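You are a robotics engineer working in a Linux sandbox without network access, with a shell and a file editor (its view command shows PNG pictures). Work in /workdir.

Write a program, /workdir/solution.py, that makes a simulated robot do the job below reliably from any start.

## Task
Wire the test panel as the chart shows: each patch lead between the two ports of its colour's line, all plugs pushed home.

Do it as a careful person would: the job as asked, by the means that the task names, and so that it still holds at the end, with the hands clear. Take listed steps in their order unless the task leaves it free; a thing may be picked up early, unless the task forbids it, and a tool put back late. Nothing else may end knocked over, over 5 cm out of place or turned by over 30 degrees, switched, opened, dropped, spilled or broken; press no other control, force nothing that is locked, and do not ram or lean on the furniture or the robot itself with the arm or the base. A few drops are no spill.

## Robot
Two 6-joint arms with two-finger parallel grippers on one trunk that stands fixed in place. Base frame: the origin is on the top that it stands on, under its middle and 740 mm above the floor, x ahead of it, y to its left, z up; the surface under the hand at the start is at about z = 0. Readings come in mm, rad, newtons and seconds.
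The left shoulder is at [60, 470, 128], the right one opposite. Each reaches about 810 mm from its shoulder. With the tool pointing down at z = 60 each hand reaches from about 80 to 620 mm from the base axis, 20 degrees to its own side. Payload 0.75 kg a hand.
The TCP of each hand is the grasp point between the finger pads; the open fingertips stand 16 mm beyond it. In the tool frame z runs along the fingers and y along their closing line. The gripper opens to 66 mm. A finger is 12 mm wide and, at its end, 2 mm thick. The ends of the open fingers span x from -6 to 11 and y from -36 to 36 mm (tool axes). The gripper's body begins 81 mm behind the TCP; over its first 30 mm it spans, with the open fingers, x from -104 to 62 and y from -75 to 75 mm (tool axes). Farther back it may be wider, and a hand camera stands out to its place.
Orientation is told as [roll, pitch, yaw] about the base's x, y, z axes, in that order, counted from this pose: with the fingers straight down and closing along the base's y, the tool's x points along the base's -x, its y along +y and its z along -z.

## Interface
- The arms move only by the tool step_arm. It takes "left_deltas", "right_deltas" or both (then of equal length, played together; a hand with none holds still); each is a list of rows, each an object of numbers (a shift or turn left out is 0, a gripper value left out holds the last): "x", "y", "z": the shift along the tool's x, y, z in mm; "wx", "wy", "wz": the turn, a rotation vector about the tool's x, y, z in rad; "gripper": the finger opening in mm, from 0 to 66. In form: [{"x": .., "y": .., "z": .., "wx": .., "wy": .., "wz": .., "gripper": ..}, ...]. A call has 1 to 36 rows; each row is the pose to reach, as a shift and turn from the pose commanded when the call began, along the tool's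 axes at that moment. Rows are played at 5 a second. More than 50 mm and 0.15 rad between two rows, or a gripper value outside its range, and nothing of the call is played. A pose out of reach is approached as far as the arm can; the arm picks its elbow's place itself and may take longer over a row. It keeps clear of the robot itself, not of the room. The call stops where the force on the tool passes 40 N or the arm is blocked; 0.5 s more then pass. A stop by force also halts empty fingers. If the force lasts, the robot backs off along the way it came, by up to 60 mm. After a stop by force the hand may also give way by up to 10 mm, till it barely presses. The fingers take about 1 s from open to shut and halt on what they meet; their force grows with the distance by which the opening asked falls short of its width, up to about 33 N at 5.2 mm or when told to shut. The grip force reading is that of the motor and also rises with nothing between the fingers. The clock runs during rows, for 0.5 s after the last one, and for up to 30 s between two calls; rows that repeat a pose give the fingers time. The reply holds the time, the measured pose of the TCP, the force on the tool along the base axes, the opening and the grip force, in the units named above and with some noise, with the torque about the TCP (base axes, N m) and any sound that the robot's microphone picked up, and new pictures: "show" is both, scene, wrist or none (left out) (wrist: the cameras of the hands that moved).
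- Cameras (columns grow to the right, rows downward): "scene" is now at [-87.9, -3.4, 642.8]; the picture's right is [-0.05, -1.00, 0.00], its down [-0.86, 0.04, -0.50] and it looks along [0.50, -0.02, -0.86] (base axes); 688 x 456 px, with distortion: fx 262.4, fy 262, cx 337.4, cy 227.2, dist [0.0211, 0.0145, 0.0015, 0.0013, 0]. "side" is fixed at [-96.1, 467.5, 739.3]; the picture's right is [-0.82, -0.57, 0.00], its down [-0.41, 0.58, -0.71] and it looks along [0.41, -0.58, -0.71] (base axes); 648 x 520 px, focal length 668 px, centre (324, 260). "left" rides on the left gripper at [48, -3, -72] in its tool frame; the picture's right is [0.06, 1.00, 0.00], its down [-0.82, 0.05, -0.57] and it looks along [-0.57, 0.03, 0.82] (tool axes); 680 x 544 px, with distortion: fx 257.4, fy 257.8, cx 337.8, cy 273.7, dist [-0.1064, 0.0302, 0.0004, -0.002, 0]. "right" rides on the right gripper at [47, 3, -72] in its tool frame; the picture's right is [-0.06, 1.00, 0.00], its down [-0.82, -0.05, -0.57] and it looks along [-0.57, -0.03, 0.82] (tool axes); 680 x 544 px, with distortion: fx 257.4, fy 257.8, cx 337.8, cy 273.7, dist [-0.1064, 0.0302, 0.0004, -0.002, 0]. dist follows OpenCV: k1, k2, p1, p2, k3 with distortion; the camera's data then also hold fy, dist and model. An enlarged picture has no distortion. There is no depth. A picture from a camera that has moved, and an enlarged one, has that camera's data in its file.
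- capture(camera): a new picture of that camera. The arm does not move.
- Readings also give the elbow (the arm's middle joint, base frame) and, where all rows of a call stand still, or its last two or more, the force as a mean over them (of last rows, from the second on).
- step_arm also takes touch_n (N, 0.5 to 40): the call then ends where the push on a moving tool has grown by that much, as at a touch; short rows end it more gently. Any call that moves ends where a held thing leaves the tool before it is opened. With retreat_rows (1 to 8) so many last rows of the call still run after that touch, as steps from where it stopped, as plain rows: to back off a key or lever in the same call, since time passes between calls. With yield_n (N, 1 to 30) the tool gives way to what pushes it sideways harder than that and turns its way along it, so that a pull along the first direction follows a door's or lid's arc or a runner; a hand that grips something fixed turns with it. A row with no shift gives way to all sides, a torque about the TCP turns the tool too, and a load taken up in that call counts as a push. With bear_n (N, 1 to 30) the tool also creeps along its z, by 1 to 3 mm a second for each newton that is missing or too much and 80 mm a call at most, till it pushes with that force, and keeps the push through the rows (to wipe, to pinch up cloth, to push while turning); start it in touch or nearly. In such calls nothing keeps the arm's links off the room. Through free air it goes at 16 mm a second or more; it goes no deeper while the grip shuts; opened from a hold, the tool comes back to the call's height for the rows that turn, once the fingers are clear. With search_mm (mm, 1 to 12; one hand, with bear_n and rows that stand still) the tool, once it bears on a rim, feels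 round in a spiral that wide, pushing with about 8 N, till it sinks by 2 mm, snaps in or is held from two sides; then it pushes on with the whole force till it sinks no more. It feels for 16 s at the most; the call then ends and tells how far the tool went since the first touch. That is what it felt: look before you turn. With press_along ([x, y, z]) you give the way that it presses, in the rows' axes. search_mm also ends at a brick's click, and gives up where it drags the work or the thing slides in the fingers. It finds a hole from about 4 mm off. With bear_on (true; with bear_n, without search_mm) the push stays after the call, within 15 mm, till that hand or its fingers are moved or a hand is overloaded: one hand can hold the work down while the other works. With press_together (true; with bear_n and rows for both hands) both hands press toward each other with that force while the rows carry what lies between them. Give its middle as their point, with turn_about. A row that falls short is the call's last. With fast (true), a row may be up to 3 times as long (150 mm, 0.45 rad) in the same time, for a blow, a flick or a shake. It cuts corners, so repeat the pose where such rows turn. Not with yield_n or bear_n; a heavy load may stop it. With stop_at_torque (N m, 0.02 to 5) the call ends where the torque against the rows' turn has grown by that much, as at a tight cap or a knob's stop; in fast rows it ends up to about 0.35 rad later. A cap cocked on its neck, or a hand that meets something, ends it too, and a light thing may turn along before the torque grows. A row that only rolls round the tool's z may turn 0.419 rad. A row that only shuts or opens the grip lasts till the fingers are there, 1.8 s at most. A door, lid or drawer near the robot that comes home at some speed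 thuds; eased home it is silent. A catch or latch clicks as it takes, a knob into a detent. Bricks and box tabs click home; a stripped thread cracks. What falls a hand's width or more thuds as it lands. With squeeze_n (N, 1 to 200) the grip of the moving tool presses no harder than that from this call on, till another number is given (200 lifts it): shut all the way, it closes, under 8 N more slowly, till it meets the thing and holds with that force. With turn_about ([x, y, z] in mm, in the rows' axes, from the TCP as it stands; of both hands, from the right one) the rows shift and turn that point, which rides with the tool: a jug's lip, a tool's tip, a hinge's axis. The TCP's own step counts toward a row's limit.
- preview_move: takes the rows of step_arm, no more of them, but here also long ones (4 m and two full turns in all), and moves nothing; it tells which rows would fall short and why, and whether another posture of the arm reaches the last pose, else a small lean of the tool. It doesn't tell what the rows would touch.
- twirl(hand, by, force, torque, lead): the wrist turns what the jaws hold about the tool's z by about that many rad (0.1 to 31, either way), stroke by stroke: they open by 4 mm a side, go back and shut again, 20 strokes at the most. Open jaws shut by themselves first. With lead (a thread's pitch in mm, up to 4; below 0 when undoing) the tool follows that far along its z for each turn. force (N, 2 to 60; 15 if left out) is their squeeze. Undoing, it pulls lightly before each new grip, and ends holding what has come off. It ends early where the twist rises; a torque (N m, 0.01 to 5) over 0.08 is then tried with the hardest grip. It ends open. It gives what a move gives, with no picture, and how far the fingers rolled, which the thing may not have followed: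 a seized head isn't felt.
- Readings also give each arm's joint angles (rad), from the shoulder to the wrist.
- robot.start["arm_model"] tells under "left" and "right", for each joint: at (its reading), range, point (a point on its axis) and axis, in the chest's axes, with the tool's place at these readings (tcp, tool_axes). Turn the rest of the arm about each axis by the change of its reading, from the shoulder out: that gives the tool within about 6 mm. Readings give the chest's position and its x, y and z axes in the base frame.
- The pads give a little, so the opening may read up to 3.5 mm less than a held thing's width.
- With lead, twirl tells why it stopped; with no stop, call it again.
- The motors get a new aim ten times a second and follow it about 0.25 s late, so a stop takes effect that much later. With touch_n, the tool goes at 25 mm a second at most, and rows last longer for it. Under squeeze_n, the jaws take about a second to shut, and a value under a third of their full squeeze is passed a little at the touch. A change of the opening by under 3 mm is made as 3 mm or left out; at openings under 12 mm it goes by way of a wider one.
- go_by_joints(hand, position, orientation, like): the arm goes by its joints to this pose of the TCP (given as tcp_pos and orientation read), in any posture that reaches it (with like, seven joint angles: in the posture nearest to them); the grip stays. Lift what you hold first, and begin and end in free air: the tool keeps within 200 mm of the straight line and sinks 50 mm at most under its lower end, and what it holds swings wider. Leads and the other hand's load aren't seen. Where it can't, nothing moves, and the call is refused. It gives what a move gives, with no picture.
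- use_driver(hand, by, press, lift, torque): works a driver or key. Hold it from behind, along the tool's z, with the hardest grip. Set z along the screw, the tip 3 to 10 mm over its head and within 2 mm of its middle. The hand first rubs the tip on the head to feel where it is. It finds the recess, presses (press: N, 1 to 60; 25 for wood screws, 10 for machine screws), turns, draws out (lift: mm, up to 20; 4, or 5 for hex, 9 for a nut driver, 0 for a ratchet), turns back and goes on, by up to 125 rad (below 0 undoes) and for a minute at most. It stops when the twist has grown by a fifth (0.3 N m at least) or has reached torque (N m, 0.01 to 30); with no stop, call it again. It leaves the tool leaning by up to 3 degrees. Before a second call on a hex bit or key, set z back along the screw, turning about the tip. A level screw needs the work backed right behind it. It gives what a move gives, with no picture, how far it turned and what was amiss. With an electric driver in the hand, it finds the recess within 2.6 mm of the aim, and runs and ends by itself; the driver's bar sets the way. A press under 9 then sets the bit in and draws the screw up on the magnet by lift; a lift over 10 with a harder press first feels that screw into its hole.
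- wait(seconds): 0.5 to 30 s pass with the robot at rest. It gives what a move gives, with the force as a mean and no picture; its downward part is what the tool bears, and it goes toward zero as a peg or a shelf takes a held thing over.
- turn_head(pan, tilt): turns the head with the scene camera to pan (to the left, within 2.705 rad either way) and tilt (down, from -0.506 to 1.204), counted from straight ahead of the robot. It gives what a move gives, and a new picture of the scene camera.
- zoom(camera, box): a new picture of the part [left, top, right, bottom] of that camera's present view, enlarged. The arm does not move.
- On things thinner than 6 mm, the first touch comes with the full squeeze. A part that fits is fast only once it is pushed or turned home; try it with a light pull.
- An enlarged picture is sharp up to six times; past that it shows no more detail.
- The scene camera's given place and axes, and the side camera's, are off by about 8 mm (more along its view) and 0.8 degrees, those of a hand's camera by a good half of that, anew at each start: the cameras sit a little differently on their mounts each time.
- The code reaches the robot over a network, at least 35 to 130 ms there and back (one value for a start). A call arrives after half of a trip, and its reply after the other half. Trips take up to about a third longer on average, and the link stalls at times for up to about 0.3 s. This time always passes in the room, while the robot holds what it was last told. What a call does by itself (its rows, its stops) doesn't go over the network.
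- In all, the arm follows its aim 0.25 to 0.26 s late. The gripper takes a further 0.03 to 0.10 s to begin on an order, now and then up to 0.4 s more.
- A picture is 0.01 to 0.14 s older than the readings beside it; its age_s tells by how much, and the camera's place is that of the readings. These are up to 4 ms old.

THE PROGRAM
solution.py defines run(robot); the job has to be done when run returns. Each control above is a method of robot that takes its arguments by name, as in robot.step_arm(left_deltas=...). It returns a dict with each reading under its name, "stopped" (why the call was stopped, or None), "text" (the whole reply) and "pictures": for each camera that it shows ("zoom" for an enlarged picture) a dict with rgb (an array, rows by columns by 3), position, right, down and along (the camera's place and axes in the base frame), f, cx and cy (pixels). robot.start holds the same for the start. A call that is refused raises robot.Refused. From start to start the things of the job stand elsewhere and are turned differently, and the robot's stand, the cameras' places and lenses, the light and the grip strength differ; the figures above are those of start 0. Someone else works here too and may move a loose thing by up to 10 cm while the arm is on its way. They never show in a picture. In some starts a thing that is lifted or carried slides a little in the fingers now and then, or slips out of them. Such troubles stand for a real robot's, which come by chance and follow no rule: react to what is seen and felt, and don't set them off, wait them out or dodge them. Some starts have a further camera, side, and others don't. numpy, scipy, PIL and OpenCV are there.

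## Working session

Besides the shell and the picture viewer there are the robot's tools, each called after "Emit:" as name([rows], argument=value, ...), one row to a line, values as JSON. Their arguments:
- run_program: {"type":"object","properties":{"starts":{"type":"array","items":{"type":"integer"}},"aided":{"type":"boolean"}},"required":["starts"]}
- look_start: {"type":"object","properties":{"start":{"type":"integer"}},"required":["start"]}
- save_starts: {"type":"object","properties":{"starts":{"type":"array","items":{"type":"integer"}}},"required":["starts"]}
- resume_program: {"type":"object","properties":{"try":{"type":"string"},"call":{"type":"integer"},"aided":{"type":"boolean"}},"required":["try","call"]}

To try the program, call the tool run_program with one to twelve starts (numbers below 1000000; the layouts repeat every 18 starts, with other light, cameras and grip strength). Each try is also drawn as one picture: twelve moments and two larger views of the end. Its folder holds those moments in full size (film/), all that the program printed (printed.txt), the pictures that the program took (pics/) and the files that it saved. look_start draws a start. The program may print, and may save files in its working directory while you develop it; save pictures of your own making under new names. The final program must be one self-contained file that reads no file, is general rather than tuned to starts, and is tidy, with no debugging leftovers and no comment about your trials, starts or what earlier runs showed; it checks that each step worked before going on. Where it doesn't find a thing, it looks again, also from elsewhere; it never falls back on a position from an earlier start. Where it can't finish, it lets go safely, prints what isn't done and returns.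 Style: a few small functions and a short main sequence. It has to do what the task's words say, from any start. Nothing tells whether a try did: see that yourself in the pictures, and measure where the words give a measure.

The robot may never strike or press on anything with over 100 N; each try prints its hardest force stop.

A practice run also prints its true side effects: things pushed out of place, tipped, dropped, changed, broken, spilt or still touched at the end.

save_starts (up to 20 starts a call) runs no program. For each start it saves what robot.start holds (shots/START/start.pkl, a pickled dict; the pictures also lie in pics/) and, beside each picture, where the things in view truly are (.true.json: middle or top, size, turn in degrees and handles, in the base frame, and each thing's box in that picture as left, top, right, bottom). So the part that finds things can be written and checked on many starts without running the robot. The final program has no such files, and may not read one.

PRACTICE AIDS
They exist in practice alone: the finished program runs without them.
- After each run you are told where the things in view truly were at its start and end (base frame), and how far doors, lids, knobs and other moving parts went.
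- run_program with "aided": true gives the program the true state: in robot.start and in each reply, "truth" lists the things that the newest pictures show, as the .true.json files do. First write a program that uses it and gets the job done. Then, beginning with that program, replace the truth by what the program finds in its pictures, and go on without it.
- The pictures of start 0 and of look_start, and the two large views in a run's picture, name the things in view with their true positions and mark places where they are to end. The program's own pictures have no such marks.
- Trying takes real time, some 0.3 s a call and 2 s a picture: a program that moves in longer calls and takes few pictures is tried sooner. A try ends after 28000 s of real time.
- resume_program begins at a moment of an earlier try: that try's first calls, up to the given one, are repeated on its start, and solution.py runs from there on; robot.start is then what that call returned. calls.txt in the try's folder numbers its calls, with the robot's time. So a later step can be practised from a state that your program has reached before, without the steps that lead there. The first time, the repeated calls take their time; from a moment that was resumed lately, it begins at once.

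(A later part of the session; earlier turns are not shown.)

View /workdir/view/a.png

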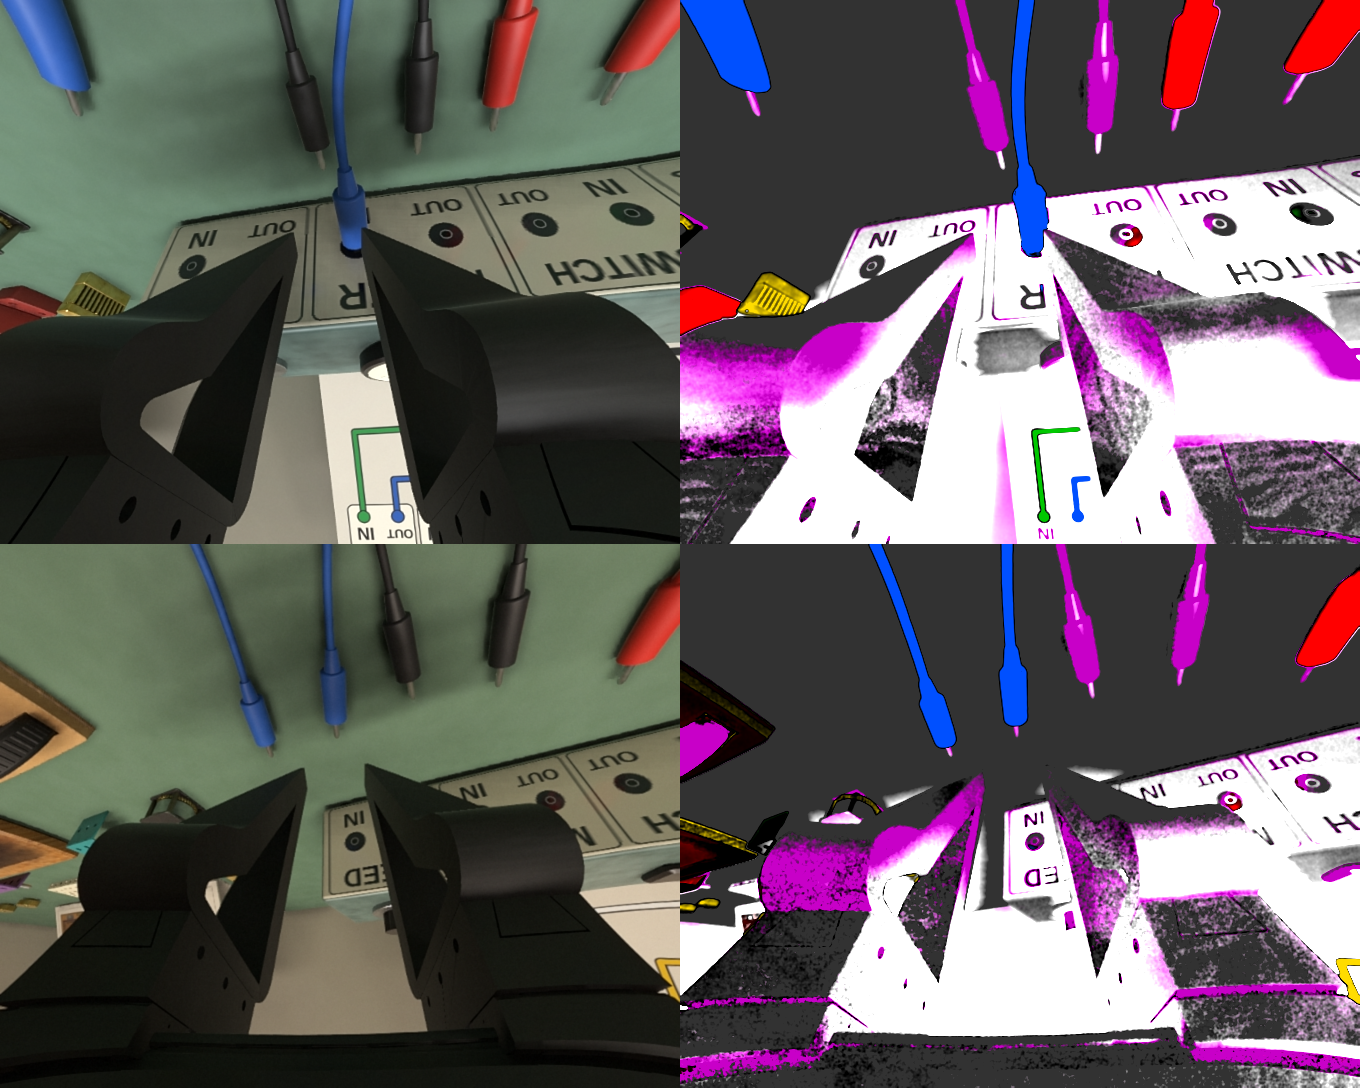

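```bash
cd /workdir; ls; ls src dev runs; cat src/00_head.py src/10_panel.py
```

```text
__pycache__
dev
mont.py
montage.py
pics
runs
shots
solution.py
src
start0
view
dev:
base.py
build.sh
e1.py
e10.py
e2.py
e3.py
e4.py
e5.py
e6.py
e7.py
e8.py
e9.py
hand.py
lib.py
log.py
reg.pkl
reg2.pkl
t1.py
t2.py
t3.py
t4.py
util.py

runs:
002_start0
003_start0
004_start0
005_start0
006_start0
007_start0
008_start0
008_start1
008_start10
008_start12
008_start16
008_start17
008_start2
008_start7
009_start0
009_start12
009_start7
010_start0
011_start0
012_start10
013_start10
013_start12

src:
00_head.py
10_panel.py
20_plugs.py
30_arm.py
40_survey.py
50_skills.py
"""Wire the test panel as its chart shows, one banana plug at a time.

The panel's printed face is the common landmark: the head camera photographs it once, and every
later picture is registered against that photograph.  All places are in this panel-anchored frame
(mm), which lies close to the base frame.
"""
import itertools

import cv2
import numpy as np
from scipy import ndimage
from scipy.optimize import least_squares, minimize
from scipy.spatial.transform import Rotation

# The panel: twelve ports in six pairs, in one row on its upright face.
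PORT_U = np.array([(k // 2 - 2.5) * 90.0 + (k % 2 - 0.5) * 43.8 for k in range(12)])
PORT_Z = 42.5
DISC_RADIUS = 8.2
FRAME_EDGES = (-35.6, 38.7)
FACE_HALF_LENGTH, PANEL_HEIGHT, PANEL_DEPTH, KNOB_HEIGHT = 272.0, 84.0, 85.0, 122.0

UP = np.array([0.0, 0.0, 1.0])
TOOL_DOWN = np.diag([-1.0, 1.0, -1.0])


class Trouble(Exception):
    """A step did not work out; the text says why."""


# ---------------------------------------------------------------- geometry

def rot(vector):
    return cv2.Rodrigues(np.asarray(vector, float))[0]


def rotvec(matrix):
    return Rotation.from_matrix(matrix).as_rotvec()


def pose(rotation, position):
    matrix = np.eye(4)
    matrix[:3, :3], matrix[:3, 3] = rotation, position
    return matrix


def inv(matrix):
    return pose(matrix[:3, :3].T, -matrix[:3, :3].T @ matrix[:3, 3])


def apply(matrix, points):
    return np.asarray(points, float) @ matrix[:3, :3].T + matrix[:3, 3]


def nudged(matrix, twist):
    """The pose shifted along, and turned on the spot about, the outer frame's axes."""
    return pose(rot(twist[3:6]) @ matrix[:3, :3], matrix[:3, 3] + twist[:3])


def twist_to(goal, start):
    return np.r_[goal[:3, 3] - start[:3, 3], rotvec(goal[:3, :3] @ start[:3, :3].T)]


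def shifted(matrix, shift):
    return pose(matrix[:3, :3], matrix[:3, 3] + shift)


def heading(yaw):
    return np.array([np.cos(yaw), np.sin(yaw), 0.0])


def wrap(angle):
    return (angle + np.pi) % (2 * np.pi) - np.pi


class View:
    """A picture with its lens and its camera's pose (axes: right, down, along)."""

    def __init__(self, picture):
        self.rgb = picture["rgb"]
        self.focal = np.array([picture["f"], picture.get("fy", picture["f"])], float)
        self.centre = np.array([picture["cx"], picture["cy"]], float)
        self.dist = np.array(picture.get("dist", np.zeros(5)), float)
        axes = np.column_stack([picture[name] for name in ("right", "down", "along")])
        self.read = pose(Rotation.from_matrix(axes).as_matrix(), picture["position"])
        self.pose = self.read

    def pixels(self, local):
        """Pixels of points in the camera's own frame; what is behind it falls far outside."""
        depth = np.maximum(local[..., 2], 1e-3)
        x, y = np.clip(local[..., 0] / depth, -3, 3), np.clip(local[..., 1] / depth, -3, 3)
        k1, k2, p1, p2, k3 = self.dist
        r2 = x * x + y * y
        gain = 1 + r2 * (k1 + r2 * (k2 + r2 * k3))
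        bent = np.stack([x * gain + 2 * p1 * x * y + p2 * (r2 + 2 * x * x),
                         y * gain + 2 * p2 * x * y + p1 * (r2 + 2 * y * y)], -1)
        return bent * self.focal + self.centre

    def project(self, points):
        return self.pixels(apply(inv(self.pose), points))

    def rays(self, pixels):
        """Directions of pixels in the camera's own frame, with depth 1."""
        lens = np.array([[self.focal[0], 0, self.centre[0]], [0, self.focal[1], self.centre[1]], [0, 0, 1]])
        flat = cv2.undistortPoints(np.asarray(pixels, float).reshape(-1, 1, 2), lens, self.dist)[:, 0]
        return np.column_stack([flat, np.ones(len(flat))])

    def sample(self, image, points):
        """The image's values at a grid of points, NaN outside of it."""
        pixels = self.project(points).astype(np.float32)
        return cv2.remap(image.astype(np.float32), pixels, None, cv2.INTER_LINEAR,
                         borderMode=cv2.BORDER_CONSTANT, borderValue=(np.nan,) * 4)

    def box(self, points):
        """The part of the picture that holds the points."""
        pixels = self.project(points).reshape(-1, 2)
        size = np.array(self.rgb.shape[1::-1])
        low, high = np.clip(pixels.min(0), 0, size - 24), np.clip(pixels.max(0), 0, size)
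        return [int(value) for value in (*low, *np.maximum(high, low + 24))]


def blur(image, sigma):
    return cv2.GaussianBlur(np.asarray(image, np.float32), (0, 0), sigma)


def ramp(value, zero, one):
    return np.clip((value - zero) / (one - zero), 0, 1)


def peak(score):
    """The highest value of a map and its place (column, row) to a fraction of a pixel."""
    row, column = np.unravel_index(np.argmax(score), score.shape)
    place = np.array([column, row], float)
    if 0 < row < score.shape[0] - 1 and 0 < column < score.shape[1] - 1:
        for axis, (a, b, c) in enumerate((score[row, column - 1:column + 2], score[row - 1:row + 2, column])):
            place[axis] += 0.5 * (a - c) / min(a - 2 * b + c, -1e-9)
    return float(score[row, column]), place


def table_grid(x_range, y_range, z, step):
    """Points of a level plane; rows run along x and columns along y."""
    x, y = np.meshgrid(np.arange(*x_range, step), np.arange(*y_range, step), indexing="ij")
    return np.stack([x, y, np.full_like(x, z)], -1)


# ---------------------------------------------------------------- the panel

def find_port_row(view):
    """Middle and yaw of the row of twelve dark discs, or None."""
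    step = 1.5
    grid = table_grid((250.0, 620.0), (-480.0, 520.0), PORT_Z, step)
    plan = np.nan_to_num(view.sample(np.log(view.rgb[..., 1] + 5.0), grid), nan=4.5)
    x, y = np.mgrid[-8:9, -10:11] * step
    response = cv2.matchTemplate(cv2.copyMakeBorder(plan, 8, 8, 10, 10, cv2.BORDER_REPLICATE),
                                 blur(np.hypot(x / 0.8, y) > DISC_RADIUS, 0.7), cv2.TM_CCOEFF_NORMED)
    discs = np.argwhere((response > 0.5) & (response == cv2.dilate(response, np.ones((9, 9)))))
    response, best = cv2.dilate(response, np.ones((3, 3))), (0.45, None)
    for first, last in itertools.permutations(discs, 2):
        span = (first - last) * step
        if span[1] > 2 * abs(span[0]) and abs(np.hypot(*span) / np.ptp(PORT_U) - 1) < 0.08:
            row = np.rint(first + np.outer((PORT_U - PORT_U[0]) / np.ptp(PORT_U), last - first)).astype(int)
            score = np.sort(response[tuple(row.T)])[:4].mean()
            if score > best[0]:
                best = (score, (grid[0, 0] + np.r_[first + last, 0] * step / 2, np.arctan2(-span[0], span[1])))
    return best[1]


def finger_mask(rgb):
    """The black fingers in a hand camera's picture: the broad dark patches that reach its edge."""
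    level = blur(rgb.max(2), 1.0)
    dark = cv2.morphologyEx(np.uint8(level < 0.5 * np.percentile(level, 75)), cv2.MORPH_OPEN, np.ones((7, 7)))
    patches = cv2.connectedComponents(dark)[1]
    return cv2.dilate(dark * np.isin(patches, np.r_[patches[-1], patches[:, 0], patches[:, -1]]), np.ones((5, 5))) > 0


def shrink(image, factor):
    return cv2.resize(np.float32(image), None, fx=1 / factor, fy=1 / factor, interpolation=cv2.INTER_AREA)


def tile_shifts(seen, face, size=12):
    """Tile by tile, where `seen` is found in `face`: tile middles, shifts and their covariances, in cells."""
    seen, face = (cv2.GaussianBlur(image, (5, 5), 1.1) for image in (seen, face))
    rows, columns = np.indices(face.shape)
    layers = np.dstack([face, *np.gradient(face), cv2.Laplacian(face, -1), seen, rows, columns])
    tiles = np.lib.stride_tricks.sliding_window_view(layers, (size, size), (0, 1))[::size * 2 // 3, ::size * 2 // 3]
    tiles = tiles.reshape(-1, 7, size * size)
    known = np.isfinite(tiles).all(1, keepdims=True)
    count = known.sum((1, 2))
    tiles, known, count = (values[count > size * size / 3] for values in (tiles, known, count))
    means = np.where(known, tiles, 0).sum(2) / count[:, None]
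    tiles = np.where(known, tiles - means[..., None], 0)[:, :5]
    moments = tiles @ tiles.transpose(0, 2, 1) / count[:, None, None]
    inverse = np.linalg.inv(moments[:, :4, :4] + 1e-6 * np.eye(4))
    fit = (inverse @ moments[:, :4, 4:])[..., 0]
    rest = moments[:, 4, 4] - np.sum(fit * moments[:, :4, 4], 1)
    good = (np.abs(fit[:, 0] - 1.1) < 0.75) & (rest < 0.25 * moments[:, 4, 4]) & (moments[:, 0, 0] > 0.005)
    noise = 20 * (rest[good] + 1e-4) / count[good] / fit[good, 0] ** 2
    return means[good, 5:], fit[good, 1:3] / fit[good, :1], inverse[good, 1:3, 1:3] * noise[:, None, None]


class Panel:
    """The panel's place and a photograph of its face, in mm to the right (u) and up (v)."""

    STEP = 0.5

    def __init__(self, middle, yaw):
        self.middle, self.yaw = middle, yaw
        self.inward, self.right = heading(yaw), heading(yaw - np.pi / 2)
        self.u, self.v = np.meshgrid(np.arange(-288.0, 288.0, self.STEP), np.arange(-48.0, 48.0, self.STEP))
        self.grid = self.point(self.u, self.v)
        self.face = None

    def point(self, u, v, out=0.0):
        u, v, out = (np.asarray(value, float)[..., None] for value in (u, v, out))
        return self.middle + u * self.right + v * UP - out * self.inward

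    def port(self, index, out=0.0):
        return self.point(PORT_U[index], 0.0, out)

    def local(self, points):
        """(u, v, distance in front of the face) of points."""
        return (np.asarray(points) - self.middle) @ np.column_stack([self.right, UP, -self.inward])

    def cell(self, u, v):
        return int(round((v - self.v[0, 0]) / self.STEP)), int(round((u - self.u[0, 0]) / self.STEP))

    def flatten(self, views):
        """The face as the views show it from their present poses."""
        shots = np.array([view.sample(view.rgb[..., 1], self.grid) for view in views])
        weights = np.array([ndimage.distance_transform_edt(np.isfinite(shot)) ** 4 for shot in shots])
        return np.float32((np.nan_to_num(shots) * weights).sum(0) / np.maximum(weights.sum(0), 1e-9))

    def photograph(self, views):
        """Fix the head camera's pose by the discs and the face's edges, and keep the face it sees."""
        x, y = np.mgrid[-22:23, -22:23] * self.STEP
        disc = blur(np.hypot(x, y) > DISC_RADIUS, 1.0)
        for reach in (26, 8, 4):
            face, seen, true = self.flatten(views), [], []
            for u in PORT_U:
                row, column = self.cell(u, 0.0)
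                crop = face[row - 22 - reach:row + 23 + reach, column - 22 - reach:column + 23 + reach]
                score, place = peak(cv2.matchTemplate(crop, disc, cv2.TM_CCOEFF_NORMED))
                if score < 0.6:
                    raise Trouble("the panel's ports are not all in view")
                seen.append((self.u[row, column], self.v[row, column]) + (place - reach) * self.STEP)
                true.append((u, 0.0))
            for u, v in itertools.product(PORT_U, FRAME_EDGES if reach < 10 else ()):
                row, column = self.cell(u, v)
                rise = np.gradient(np.log(np.median(face[row - 6:row + 7, column - 20:column + 21], axis=1) + 40))
                seen.append((u, self.v[row, column] + (peak(rise[:, None] - [1, 0, 1])[1][1] - 6) * self.STEP))
                true.append((u, v))
            fixed = solve_pose(views[0], self.point(*np.transpose(true)), self.point(*np.transpose(seen)))
            for view in views:
                view.pose = fixed
        self.face = np.log(self.flatten(views) + 12)
        self.face[(np.abs(self.u) > FACE_HALF_LENGTH - 3) | (np.abs(self.v - 1.5) > 36.5)] = np.nan

    def register(self, view, doubt, factors=(6, 4, 4, 2, 2, 1, 1)):
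        """Turn and shift a hand camera's view, whose pose has this covariance, till it shows the face as known.

        Returns the weight (6 x 6) of what the face told and the number of tiles that agree.
        """
        level = np.where(finger_mask(view.rgb), np.nan, np.log(view.rgb[..., 1] + 12.0))
        guess, prior, axes = view.pose, np.linalg.inv(doubt), np.array([UP, self.right])
        weight, agreeing = np.zeros((6, 6)), 0
        for factor in factors:
            cell = factor * self.STEP
            middles, shifts, noise = tile_shifts(shrink(view.sample(level, self.grid), factor), shrink(self.face, factor))
            v, u = (middles * cell + (cell - self.STEP) / 2 + (self.v[0, 0], self.u[0, 0])).T
            rays = self.point(u, v) - view.pose[:3, 3]
            slides = axes - (rays @ axes.T / (rays @ self.inward)[:, None])[..., None] * self.inward
            slopes = np.concatenate([slides, np.cross(rays[:, None], slides)], 2)
            tile_weights = np.linalg.inv((noise + 0.25 ** 2 * np.eye(2)) * cell ** 2)
            step, trust = np.zeros(6), np.ones(len(u))
            for _ in range(4):
                pulls = slopes.transpose(0, 2, 1) @ tile_weights * trust[:, None, None]
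                weight = (pulls @ slopes).sum(0)
                step = np.linalg.solve(weight + prior, np.einsum("nij,nj->i", pulls, shifts * cell)
                                       + prior @ twist_to(guess, view.pose))
                misses = shifts * cell - slopes @ step
                trust = 1 / (1 + np.einsum("ni,nij,nj->n", misses, tile_weights, misses) / 4)
            view.pose, agreeing = nudged(view.pose, step), int(np.sum(trust > 0.6))
        return weight, agreeing

    def rough_shifts(self, view):
        """The few shifts of a badly known view along the face that fit the print ahead of it best."""
        cell, middle = 4 * self.STEP, np.clip(self.local(view.pose[:3, 3])[0], -190, 190)
        level = np.where(finger_mask(view.rgb), np.nan, np.log(blur(view.rgb[..., 1], 1.5) + 12))
        column = self.cell(middle, 0.0)[1] // 4
        u, v = (shrink(values, 4)[:, column - 35:column + 35] for values in (self.u, self.v))
        u, v = np.meshgrid(u[0, 0] + cell * np.arange(-25, u.shape[1] + 25), v[0, 0] + cell * np.arange(-25, len(v) + 25))
        seen, face = (np.nan_to_num(image - blur(np.nan_to_num(image), 4) / np.maximum(blur(np.isfinite(image), 4), 1e-3))
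                      for image in (view.sample(level, self.point(u, v)), shrink(self.face, 4)[:, column - 35:column + 35]))
        fit = blur(cv2.matchTemplate(np.clip(seen, -0.6, 0.3), face, cv2.TM_CCORR), 1.0)
        tops = np.argwhere(fit == cv2.dilate(fit, np.ones((7, 7))))
        tops = tops[np.argsort(-fit[tuple(tops.T)])[:3]]
        return (25 - tops) * cell @ np.array([UP, self.right])


def solve_pose(view, true, seen):
    """The head camera's pose that shows the `true` points where it now puts the `seen` ones."""
    pixels, doubt = view.project(seen), np.repeat((30.0, 0.04), 3)

    def misses(step):
        return np.r_[(view.pixels(apply(inv(nudged(view.read, step * doubt)), true)) - pixels).ravel() * 2, step]

    return nudged(view.read, least_squares(misses, twist_to(view.pose, view.read) / doubt, loss="soft_l1").x * doubt)
```

```bash
cd /workdir; cat src/20_plugs.py src/30_arm.py
```

```text
# ---------------------------------------------------------------- the plugs

# A plug along its own axis, from the middle of its body towards the pin.
RADIUS, PIN_RADIUS, CORD_RADIUS = 6.5, 2.0, 1.8
BODY_HALF, PIN_TIP, SLEEVE_END = 13.0, 27.0, -25.0
SLEEVE_RADII = (4.3, 3.0)

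# Colours as (log red/green, log green/blue) against the mat's.
TINTS = {"red": (1.40, -0.07), "yellow": (0.42, 1.05), "green": (-0.65, 0.45), "blue": (-0.20, -0.72)}
GREY_TINT = (0.22, -0.10)
COLOURS = (*TINTS, "white", "black")


def chroma(rgb, sigma=0.8):
    level = np.log(blur(rgb, sigma) + 4)
    return level[..., :2] - level[..., 1:], level[..., 1]


def mat_tint(rgb):
    """The colour of the mat: the commonest greenish one in the picture."""
    tint = chroma(rgb, 2.0)[0][::2, ::2].reshape(-1, 2)
    tint = tint[(tint[:, 0] < -0.04) & (tint[:, 0] > -0.5) & (tint[:, 1] > 0.03) & (tint[:, 1] < 0.5)]
    if len(tint) < 200:
        return None
    centre = np.median(tint, 0)
    for reach in (0.1, 0.06, 0.04):
        near = np.linalg.norm(tint - centre, axis=1) < reach
        centre = np.median(tint[near], 0) if near.any() else centre
    return centre


def colour_maps(rgb, mat):
    """For each lead's colour and for the mat, how surely each pixel has it."""
    tint, level = chroma(rgb)
    tint = tint - mat
    maps = {"mat": ramp(np.linalg.norm(tint, axis=2), 0.16, 0.08)}
    for name, goal in (*TINTS.items(), ("grey", GREY_TINT)):
        size = np.hypot(*goal)
        along = tint @ np.array(goal) / size ** 2
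        aside = np.abs(tint @ np.array([-goal[1], goal[0]])) / size
        if name == "grey":
            maps[name] = ramp(along, 0.3, 0.7) * ramp(along, 2.0, 1.6) * ramp(aside, 0.18, 0.11)
        else:
            maps[name] = ramp(along, 0.25, 0.6) * ramp(aside - 0.2 * size * along, 0.2, 0.1)
    weight, paper = (cv2.resize(blur(cv2.resize(image, None, fx=0.125, fy=0.125, interpolation=cv2.INTER_AREA), 3),
                                level.shape[::-1]) for image in (maps["mat"] + 1e-4, (maps["mat"] + 1e-4) * level))
    light = level - paper / weight
    maps["white"] = np.maximum(maps["grey"] * ramp(light, -0.25, 0.05), ramp(light, 0.4, 0.6) * ramp(tint[..., 1], 0.3, 0.15)
                               * (1 - np.max([maps[name] for name in TINTS], 0)))
    maps["black"] = maps["grey"] * ramp(light, 0.1, -0.2)
    return maps


class Plug:
    """A plug by the middle of its body and the direction of its pin."""

    def __init__(self, colour, centre, yaw, pitch=0.0, score=0.0):
        self.colour, self.centre, self.yaw, self.pitch, self.score = colour, np.array(centre, float), yaw, pitch, score

    @property
    def axis(self):
        return np.cos(self.pitch) * heading(self.yaw) + np.sin(self.pitch) * UP

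    def at(self, along):
        return self.centre + np.multiply.outer(along, self.axis)

    def rim(self, along, radius):
        side, angles = heading(self.yaw + np.pi / 2), np.linspace(0, 2 * np.pi, 20, endpoint=False)
        return self.at(along) + radius * (np.outer(np.cos(angles), side) + np.outer(np.sin(angles), np.cross(self.axis, side)))


def plug_stencils():
    """Seen from above at 1 mm a pixel, for every ten degrees: what is plug, less what is around it."""
    x, y = np.mgrid[-38:39, -38:39]
    for yaw in np.radians(np.arange(0, 360, 10)):
        along, aside = x * np.cos(yaw) + y * np.sin(yaw), np.abs(y * np.cos(yaw) - x * np.sin(yaw))
        body = (np.abs(along) <= BODY_HALF) & (aside <= RADIUS - 1)
        sleeve = (along < -BODY_HALF - 2) & (along > SLEEVE_END - 7) & (aside <= np.where(along > SLEEVE_END, 3, 1.5))
        beside = (along < BODY_HALF) & (along > SLEEVE_END) & (np.abs(aside - np.where(along > -BODY_HALF - 3, 10, 8)) <= 1.5)
        ahead = (along > BODY_HALF + 3) & (along < PIN_TIP + 8) & (aside <= 6) & ((aside > 2.5) | (along > PIN_TIP + 1))
        yield yaw, np.float32(0.6 * body / body.sum() + 0.4 * sleeve / sleeve.sum()
                              - 0.7 * beside / beside.sum() - 0.7 * ahead / ahead.sum())


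STENCILS = list(plug_stencils())


def find_plugs(plan, origin, colour):
    """The plugs in a plan of one colour (1 mm a pixel, rows along x), the likeliest first."""
    plan = np.pad(np.nan_to_num(plan).astype(np.float32), 48)
    thick = blur(plan, 3.0)
    rows, columns = np.nonzero((thick > 0.62) & (thick == cv2.dilate(thick, np.ones((9, 9)))))
    found = []
    for index in np.argsort(-thick[rows, columns])[:60]:
        row, column = rows[index], columns[index]
        crop = plan[row - 47:row + 48, column - 47:column + 48]
        (score, place), yaw = max(((peak(cv2.matchTemplate(crop, stencil, cv2.TM_CCORR)), yaw) for yaw, stencil in STENCILS),
                                  key=lambda match: match[0][0])
        centre = (origin[0] + row - 57 + place[1], origin[1] + column - 57 + place[0], RADIUS)
        found.append(Plug(colour, centre, wrap(yaw), score=score))
    kept = []
    for plug in sorted(found, key=lambda plug: -plug.score):
        if plug.score > 0.45 and all(np.linalg.norm(plug.centre - other.centre) > 10 for other in kept):
            kept.append(plug)
    return kept


def fit_plug(view, likeness, plug):
    """The plug moved on the table till its outline best covers its colour in the picture."""
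    pixels = view.project(np.vstack([plug.rim(along, 14.0) for along in (SLEEVE_END - 8, PIN_TIP)]))
    low = np.maximum(pixels.min(0), 0).astype(int)
    high = np.minimum(pixels.max(0), likeness.shape[::-1]).astype(int)
    if np.any(high - low < 8):
        return Plug(plug.colour, plug.centre, plug.yaw)
    scale = 260.0 / np.max(high - low)
    gain = cv2.resize(np.float32(likeness[low[1]:high[1], low[0]:high[0]]), None, fx=scale, fy=scale) - 0.5
    parts = (((BODY_HALF, RADIUS), (-BODY_HALF, RADIUS)), ((-BODY_HALF, SLEEVE_RADII[0]), (SLEEVE_END, SLEEVE_RADII[1])))

    def moved(step):
        return Plug(plug.colour, plug.centre + (step[0], step[1], 0), plug.yaw + step[2] / 20)

    def cover(step):
        mask = np.zeros(gain.shape, np.uint8)
        for part in parts:
            outline = view.project(np.vstack([moved(step).rim(along, radius) for along, radius in part]))
            hull = cv2.convexHull(np.int32(((outline - low + 0.5) * scale - 0.5) * 16))
            cv2.fillConvexPoly(mask, hull, 255, cv2.LINE_AA, 4)
        return mask / 255.0

    start = np.vstack([np.zeros(3), 2.0 * np.eye(3)])
    best = minimize(lambda step: -np.sum(cover(step) * gain), start[0], method="Nelder-Mead",
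                    options={"initial_simplex": start, "xatol": 0.1, "fatol": 1.0})
    fitted = moved(best.x)
    fitted.score = 0.5 - best.fun / max(cover(best.x).sum(), 1.0)
    return fitted


# ---------------------------------------------------------------- the arms

FINGER_TIP, FINGER_HALF_WIDTH = 16.0, 5.5
SHOULDER_LIMIT = 1.31

# How far each joint's command has to lead it downward and upward (rad), and the change per 100 mm of lever.
PLAY = np.array([[-3.5, -24.5, -9.2, -2.5, -4.0, -3.0], [3.5, 9.7, 7.9, 2.5, 4.0, 3.0]]) / 1000
PLAY_BY_LEVER = np.array([[0, -9.5, 2.9, 0, 0, 0], [0, -3.3, 2.9, 0, 0, 0]]) / 1000

# What is unknown at first: the panel's frame against the base, the joints' zeros, the camera's mount.
ARM_DOUBT = np.r_[25.0, 25.0, 1.5, 0.003, 0.003, 0.025, 0.02, 0.01, 0.01, 0.06, 0.06, 0.06, [8.0] * 3, [0.02] * 3]
VIEW_DOUBT = np.diag(np.repeat((0.3, 0.002), 3) ** 2)


def tool_axes(yaw, tilt, roll=0.0):
    """Fingers down, tilted forward, rolled about the forward line and then turned."""
    return rot(yaw * UP) @ rot((roll, 0, 0)) @ rot((0, -tilt, 0)) @ TOOL_DOWN


class Chain:
    """An arm's six joints and the tool pose that they are read to give."""

    def __init__(self, model, chest):
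        self.used = np.flatnonzero(np.linalg.norm(model["axis"], axis=1))
        self.at, self.range, self.axes = (np.array(model[name])[self.used] for name in ("at", "range", "axis"))
        self.axes /= np.linalg.norm(self.axes, axis=1, keepdims=True)
        self.points = np.array(model["point"])[self.used] + chest
        self.tool = pose(Rotation.from_matrix(np.transpose(model["tool_axes"])).as_matrix(), np.add(model["tcp"], chest))

    def forward(self, joints):
        """The tool's pose and its slopes (6 x 6) by the joints."""
        link, axes, points = np.eye(4), [], []
        for axis, point, angle in zip(self.axes, self.points, joints - self.at):
            axes.append(link[:3, :3] @ axis)
            points.append(apply(link, point))
            turn = rot(axis * angle)
            link = link @ pose(turn, point - turn @ point)
        tool = link @ self.tool
        return tool, np.hstack([np.cross(axes, tool[:3, 3] - points), axes]).T

    def solve(self, goal, joints):
        """The joints nearest to the given ones that reach the goal, or None."""
        scale = np.repeat((1.0, 200.0), 3)
        for _ in range(25):
            tool, slopes = self.forward(joints)
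            miss, slopes = twist_to(goal, tool) * scale, slopes * scale[:, None]
            if np.abs(miss).max() < 0.02:
                return joints
            step = np.linalg.solve(slopes.T @ slopes + 25 * np.eye(6), slopes.T @ miss)
            joints = np.clip(joints + step * min(1.0, 0.4 / np.abs(step).max()), *self.range.T)
        return None


class Hand:
    """One arm with its gripper and camera, moved by where its fingers truly are."""

    def __init__(self, robot, side, panel):
        self.robot, self.side, self.panel = robot, side, panel
        self.sign = 1.0 if side == "left" else -1.0
        self.chain = Chain(robot.start["arm_model"][side], np.array(robot.start["chest position"]))
        self.take_reading(robot.start)
        self.told_mount = inv(self.chain.forward(self.joints)[0]) @ View(robot.start["pictures"][side]).read
        self.mount = self.told_mount
        self.errors, self.doubt = np.zeros(18), np.diag(ARM_DOUBT ** 2)
        self.lead, self.last_way, self.play_scale = np.zeros(6), np.zeros(6), np.ones(6)

    def take_reading(self, reading):
        self.reading, self.width = reading, reading[self.side + "_grip_width"]
        turn = Rotation.from_euler("xyz", reading[self.side + "_orientation"]).as_matrix()
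        coarse = np.array(reading[self.side + "_joint angles"])[self.chain.used]
        fine = self.chain.solve(pose(turn @ TOOL_DOWN, reading[self.side + "_tcp_pos"]), coarse)
        self.joints = coarse if fine is None else fine

    def corrections(self, errors):
        """The true camera pose is `before` @ (tool pose of the corrected joints) @ `after`."""
        anchor = pose(np.eye(3), self.panel.middle)
        return nudged(anchor, errors[:6]) @ inv(anchor), self.told_mount @ nudged(np.eye(4), errors[12:])

    def camera(self, errors):
        before, after = self.corrections(errors)
        return before @ self.chain.forward(self.joints + errors[6:12])[0] @ after

    @property
    def pose(self):
        return self.camera(self.errors) @ inv(self.mount)

    def joints_for(self, goal, near=None):
        """The joint readings at which the tool truly has this pose, or None if it is out of reach."""
        before, after = self.corrections(self.errors)
        zeros = self.errors[6:12]
        joints = self.chain.solve(inv(before) @ goal @ self.mount @ inv(after), (self.joints if near is None else near) + zeros)
        return None if joints is None or joints[0] - zeros[0] > SHOULDER_LIMIT else joints - zeros

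    def play(self, joints):
        """The least and the greatest lead of the commands over joints at rest."""
        edges = PLAY + PLAY_BY_LEVER * (abs(self.chain.forward(joints)[1][2, 1]) - 450) / 100
        return edges.mean(0) + (edges - edges.mean(0)) * self.play_scale

    def plan(self, goals, step):
        """Commanded poses along straight lines through the goals, and the joints' last command."""
        start, joints, lead, poses = self.pose, self.joints, self.lead, []
        for goal in goals:
            twist = twist_to(goal, start)
            count = int(np.ceil(max(np.linalg.norm(twist[:3]) / step, np.linalg.norm(twist[3:]) / 0.08, 0.5)))
            for fraction in np.arange(1, count + 1) / count:
                before, joints = joints, self.joints_for(nudged(start, twist * fraction), joints)
                if joints is None:
                    raise Trouble(f"the {self.side} hand cannot reach {np.round(goal[:3, 3])}")
                low, high = self.play(joints)
                way = (joints - before) * count
                lead = np.where(way > 0.0025, high, np.where(way < -0.0025, low, lead))
                poses.append(self.chain.forward(joints + lead)[0])
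            start = goal
        return poses, joints + lead, np.sign(way) * (np.abs(way) > 0.0025)

    def move(self, *goals, step=25.0, grip=None, free=True):
        """Go through the goals; `free` tells that nothing is expected to hold the tool back."""
        poses, command, way = self.plan(goals, step)
        origin, before = self.chain.forward(self.joints + self.lead)[0], self.joints
        poses += poses[-1:] * 2
        while poses:
            chunk, poses = poses[:36], poses[36:]
            steps = [twist_to(inv(origin) @ target, np.eye(4)) for target in chunk]
            self.play_rows(steps, grip)
            origin = chunk[-1]
            if self.reading["stopped"] or "out of reach" in self.reading["text"]:
                self.lead = np.zeros(6)
                raise Trouble(f"the {self.side} hand was stopped: {self.reading['stopped'] or 'out of reach'}")
        self.lead = command - self.joints
        if free:
            self.learn_play(way, np.abs(self.joints - before))

    def learn_play(self, way, travel):
        """A joint that has just moved trails its command by its play: correct the books and the play by that."""
        low, high = self.play(self.joints)
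        moved = (travel > 0.002) & (way != 0)
        surprise = self.lead - np.where(moved, np.where(way > 0, high, low), np.clip(self.lead, low, high))
        turned = moved & (way == -self.last_way) & (travel < 0.15)
        self.play_scale = np.clip(self.play_scale + 0.3 * turned * way * surprise / (high - low), 0.6, 1.5)
        self.lead = self.lead - surprise * np.where(travel > 0.03, 1.0, 0.6)
        self.last_way = np.where(moved, way, self.last_way)

    def play_rows(self, steps, grip=None, **options):
        rows = [dict(zip(("x", "y", "z", "wx", "wy", "wz"), map(float, step))) for step in steps]
        if grip is not None:
            rows = [{**row, "gripper": float(grip)} for row in rows]
        self.take_reading(self.robot.step_arm(**{self.side + "_deltas": rows}, **options))

        self.play_rows(np.zeros((3, 6)), opening)

    def settle(self, goal, tolerance, tries=4):
        for _ in range(tries):
            if np.linalg.norm(self.pose[:3, 3] - goal[:3, 3]) < tolerance:
                break
            self.move(goal, step=8.0)

    def look(self, box=None):
        """A picture from the hand's camera, whole or enlarged, with its true pose."""
        reply = self.robot.zoom(camera=self.side, box=box) if box else self.robot.capture(camera=self.side)
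        self.take_reading(reply if self.side + "_tcp_pos" in reply else self.reading)
        view = View(reply["pictures"]["zoom" if box else self.side])
        view.pose = self.camera(self.errors)
        return view

    def camera_slopes(self, errors):
        centre = self.camera(errors)
        return np.transpose([twist_to(self.camera(errors + step), centre) for step in np.diag(ARM_DOUBT * 1e-3)]) / (ARM_DOUBT * 1e-3)

    def locate(self, view, lost=False):
        """Register the view against the panel's face and learn the arm's errors from it; tells if that worked."""
        slopes = self.camera_slopes(self.errors)
        doubt, guess = slopes @ self.doubt @ slopes.T + 4 * VIEW_DOUBT, view.pose
        if lost:
            trials = []
            for shift in self.panel.rough_shifts(view):
                view.pose = shifted(guess, shift)
                trials.append((self.panel.register(view, doubt, (8, 8, 6, 6, 4, 4, 4, 2, 2))[1], view.pose))
            view.pose = max(trials, key=lambda trial: trial[0])[1]
        weight, agreeing = self.panel.register(view, doubt, (4, 4, 2, 2, 1, 1) if np.trace(doubt) > 3 else (2, 1, 1))
        if agreeing < (300 if lost else 25):
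            view.pose = guess
            return False
        noise = np.linalg.inv(weight / 4 + 0.1 * np.linalg.inv(doubt)) + VIEW_DOUBT
        self.doubt += np.diag(np.minimum(ARM_DOUBT, np.tile(np.repeat((5.0, 0.01), 3), 3)) * 0.01) ** 2
        errors = self.errors
        for _ in range(3):
            slopes = self.camera_slopes(errors)
            gain = self.doubt @ slopes.T @ np.linalg.inv(slopes @ self.doubt @ slopes.T + noise)
            errors = self.errors + gain @ (twist_to(view.pose, self.camera(errors)) + slopes @ (errors - self.errors))
        self.errors, self.doubt = errors, self.doubt - gain @ slopes @ self.doubt
        return True

    def find_fingertips(self, views):
        """Place the camera on the hand by the open fingers' corners, which stay dark in all the views."""
        level = np.max([blur(view.rgb[..., 1], 0.7) / np.percentile(view.rgb[..., 1], 75) for view in views], 0)
        corners = np.array([(FINGER_HALF_WIDTH, side * self.width / 2, FINGER_TIP) for side in (-1, 1)])
        _, patches, sizes, middles = cv2.connectedComponentsWithStats(np.uint8(level < 0.45))
        fingers = sorted(1 + np.argsort(-sizes[1:, cv2.CC_STAT_AREA])[:2], key=lambda patch: middles[patch, 0])
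        if len(fingers) < 2:
            raise Trouble(f"the {self.side} hand's fingertips are not to be seen")
        seen = []
        for inward, patch in zip((1, -1), fingers):
            rows, columns = np.nonzero(patches == patch)
            reach = columns * inward - rows
            seen.append((columns[reach >= reach.max() - 1].mean(), rows[reach >= reach.max() - 1].mean()))
        doubt = np.repeat((6.0, 0.008), 3)

        def misses(step):
            return np.r_[(views[0].pixels(apply(inv(nudged(self.told_mount, step * doubt)), corners)) - seen).ravel(), step]

        fit = least_squares(misses, np.zeros(6))
        if np.abs(fit.x).max() > 4:
            raise Trouble(f"the {self.side} hand's fingertips are not where they can be")
        self.mount = nudged(self.told_mount, fit.x * doubt)
```

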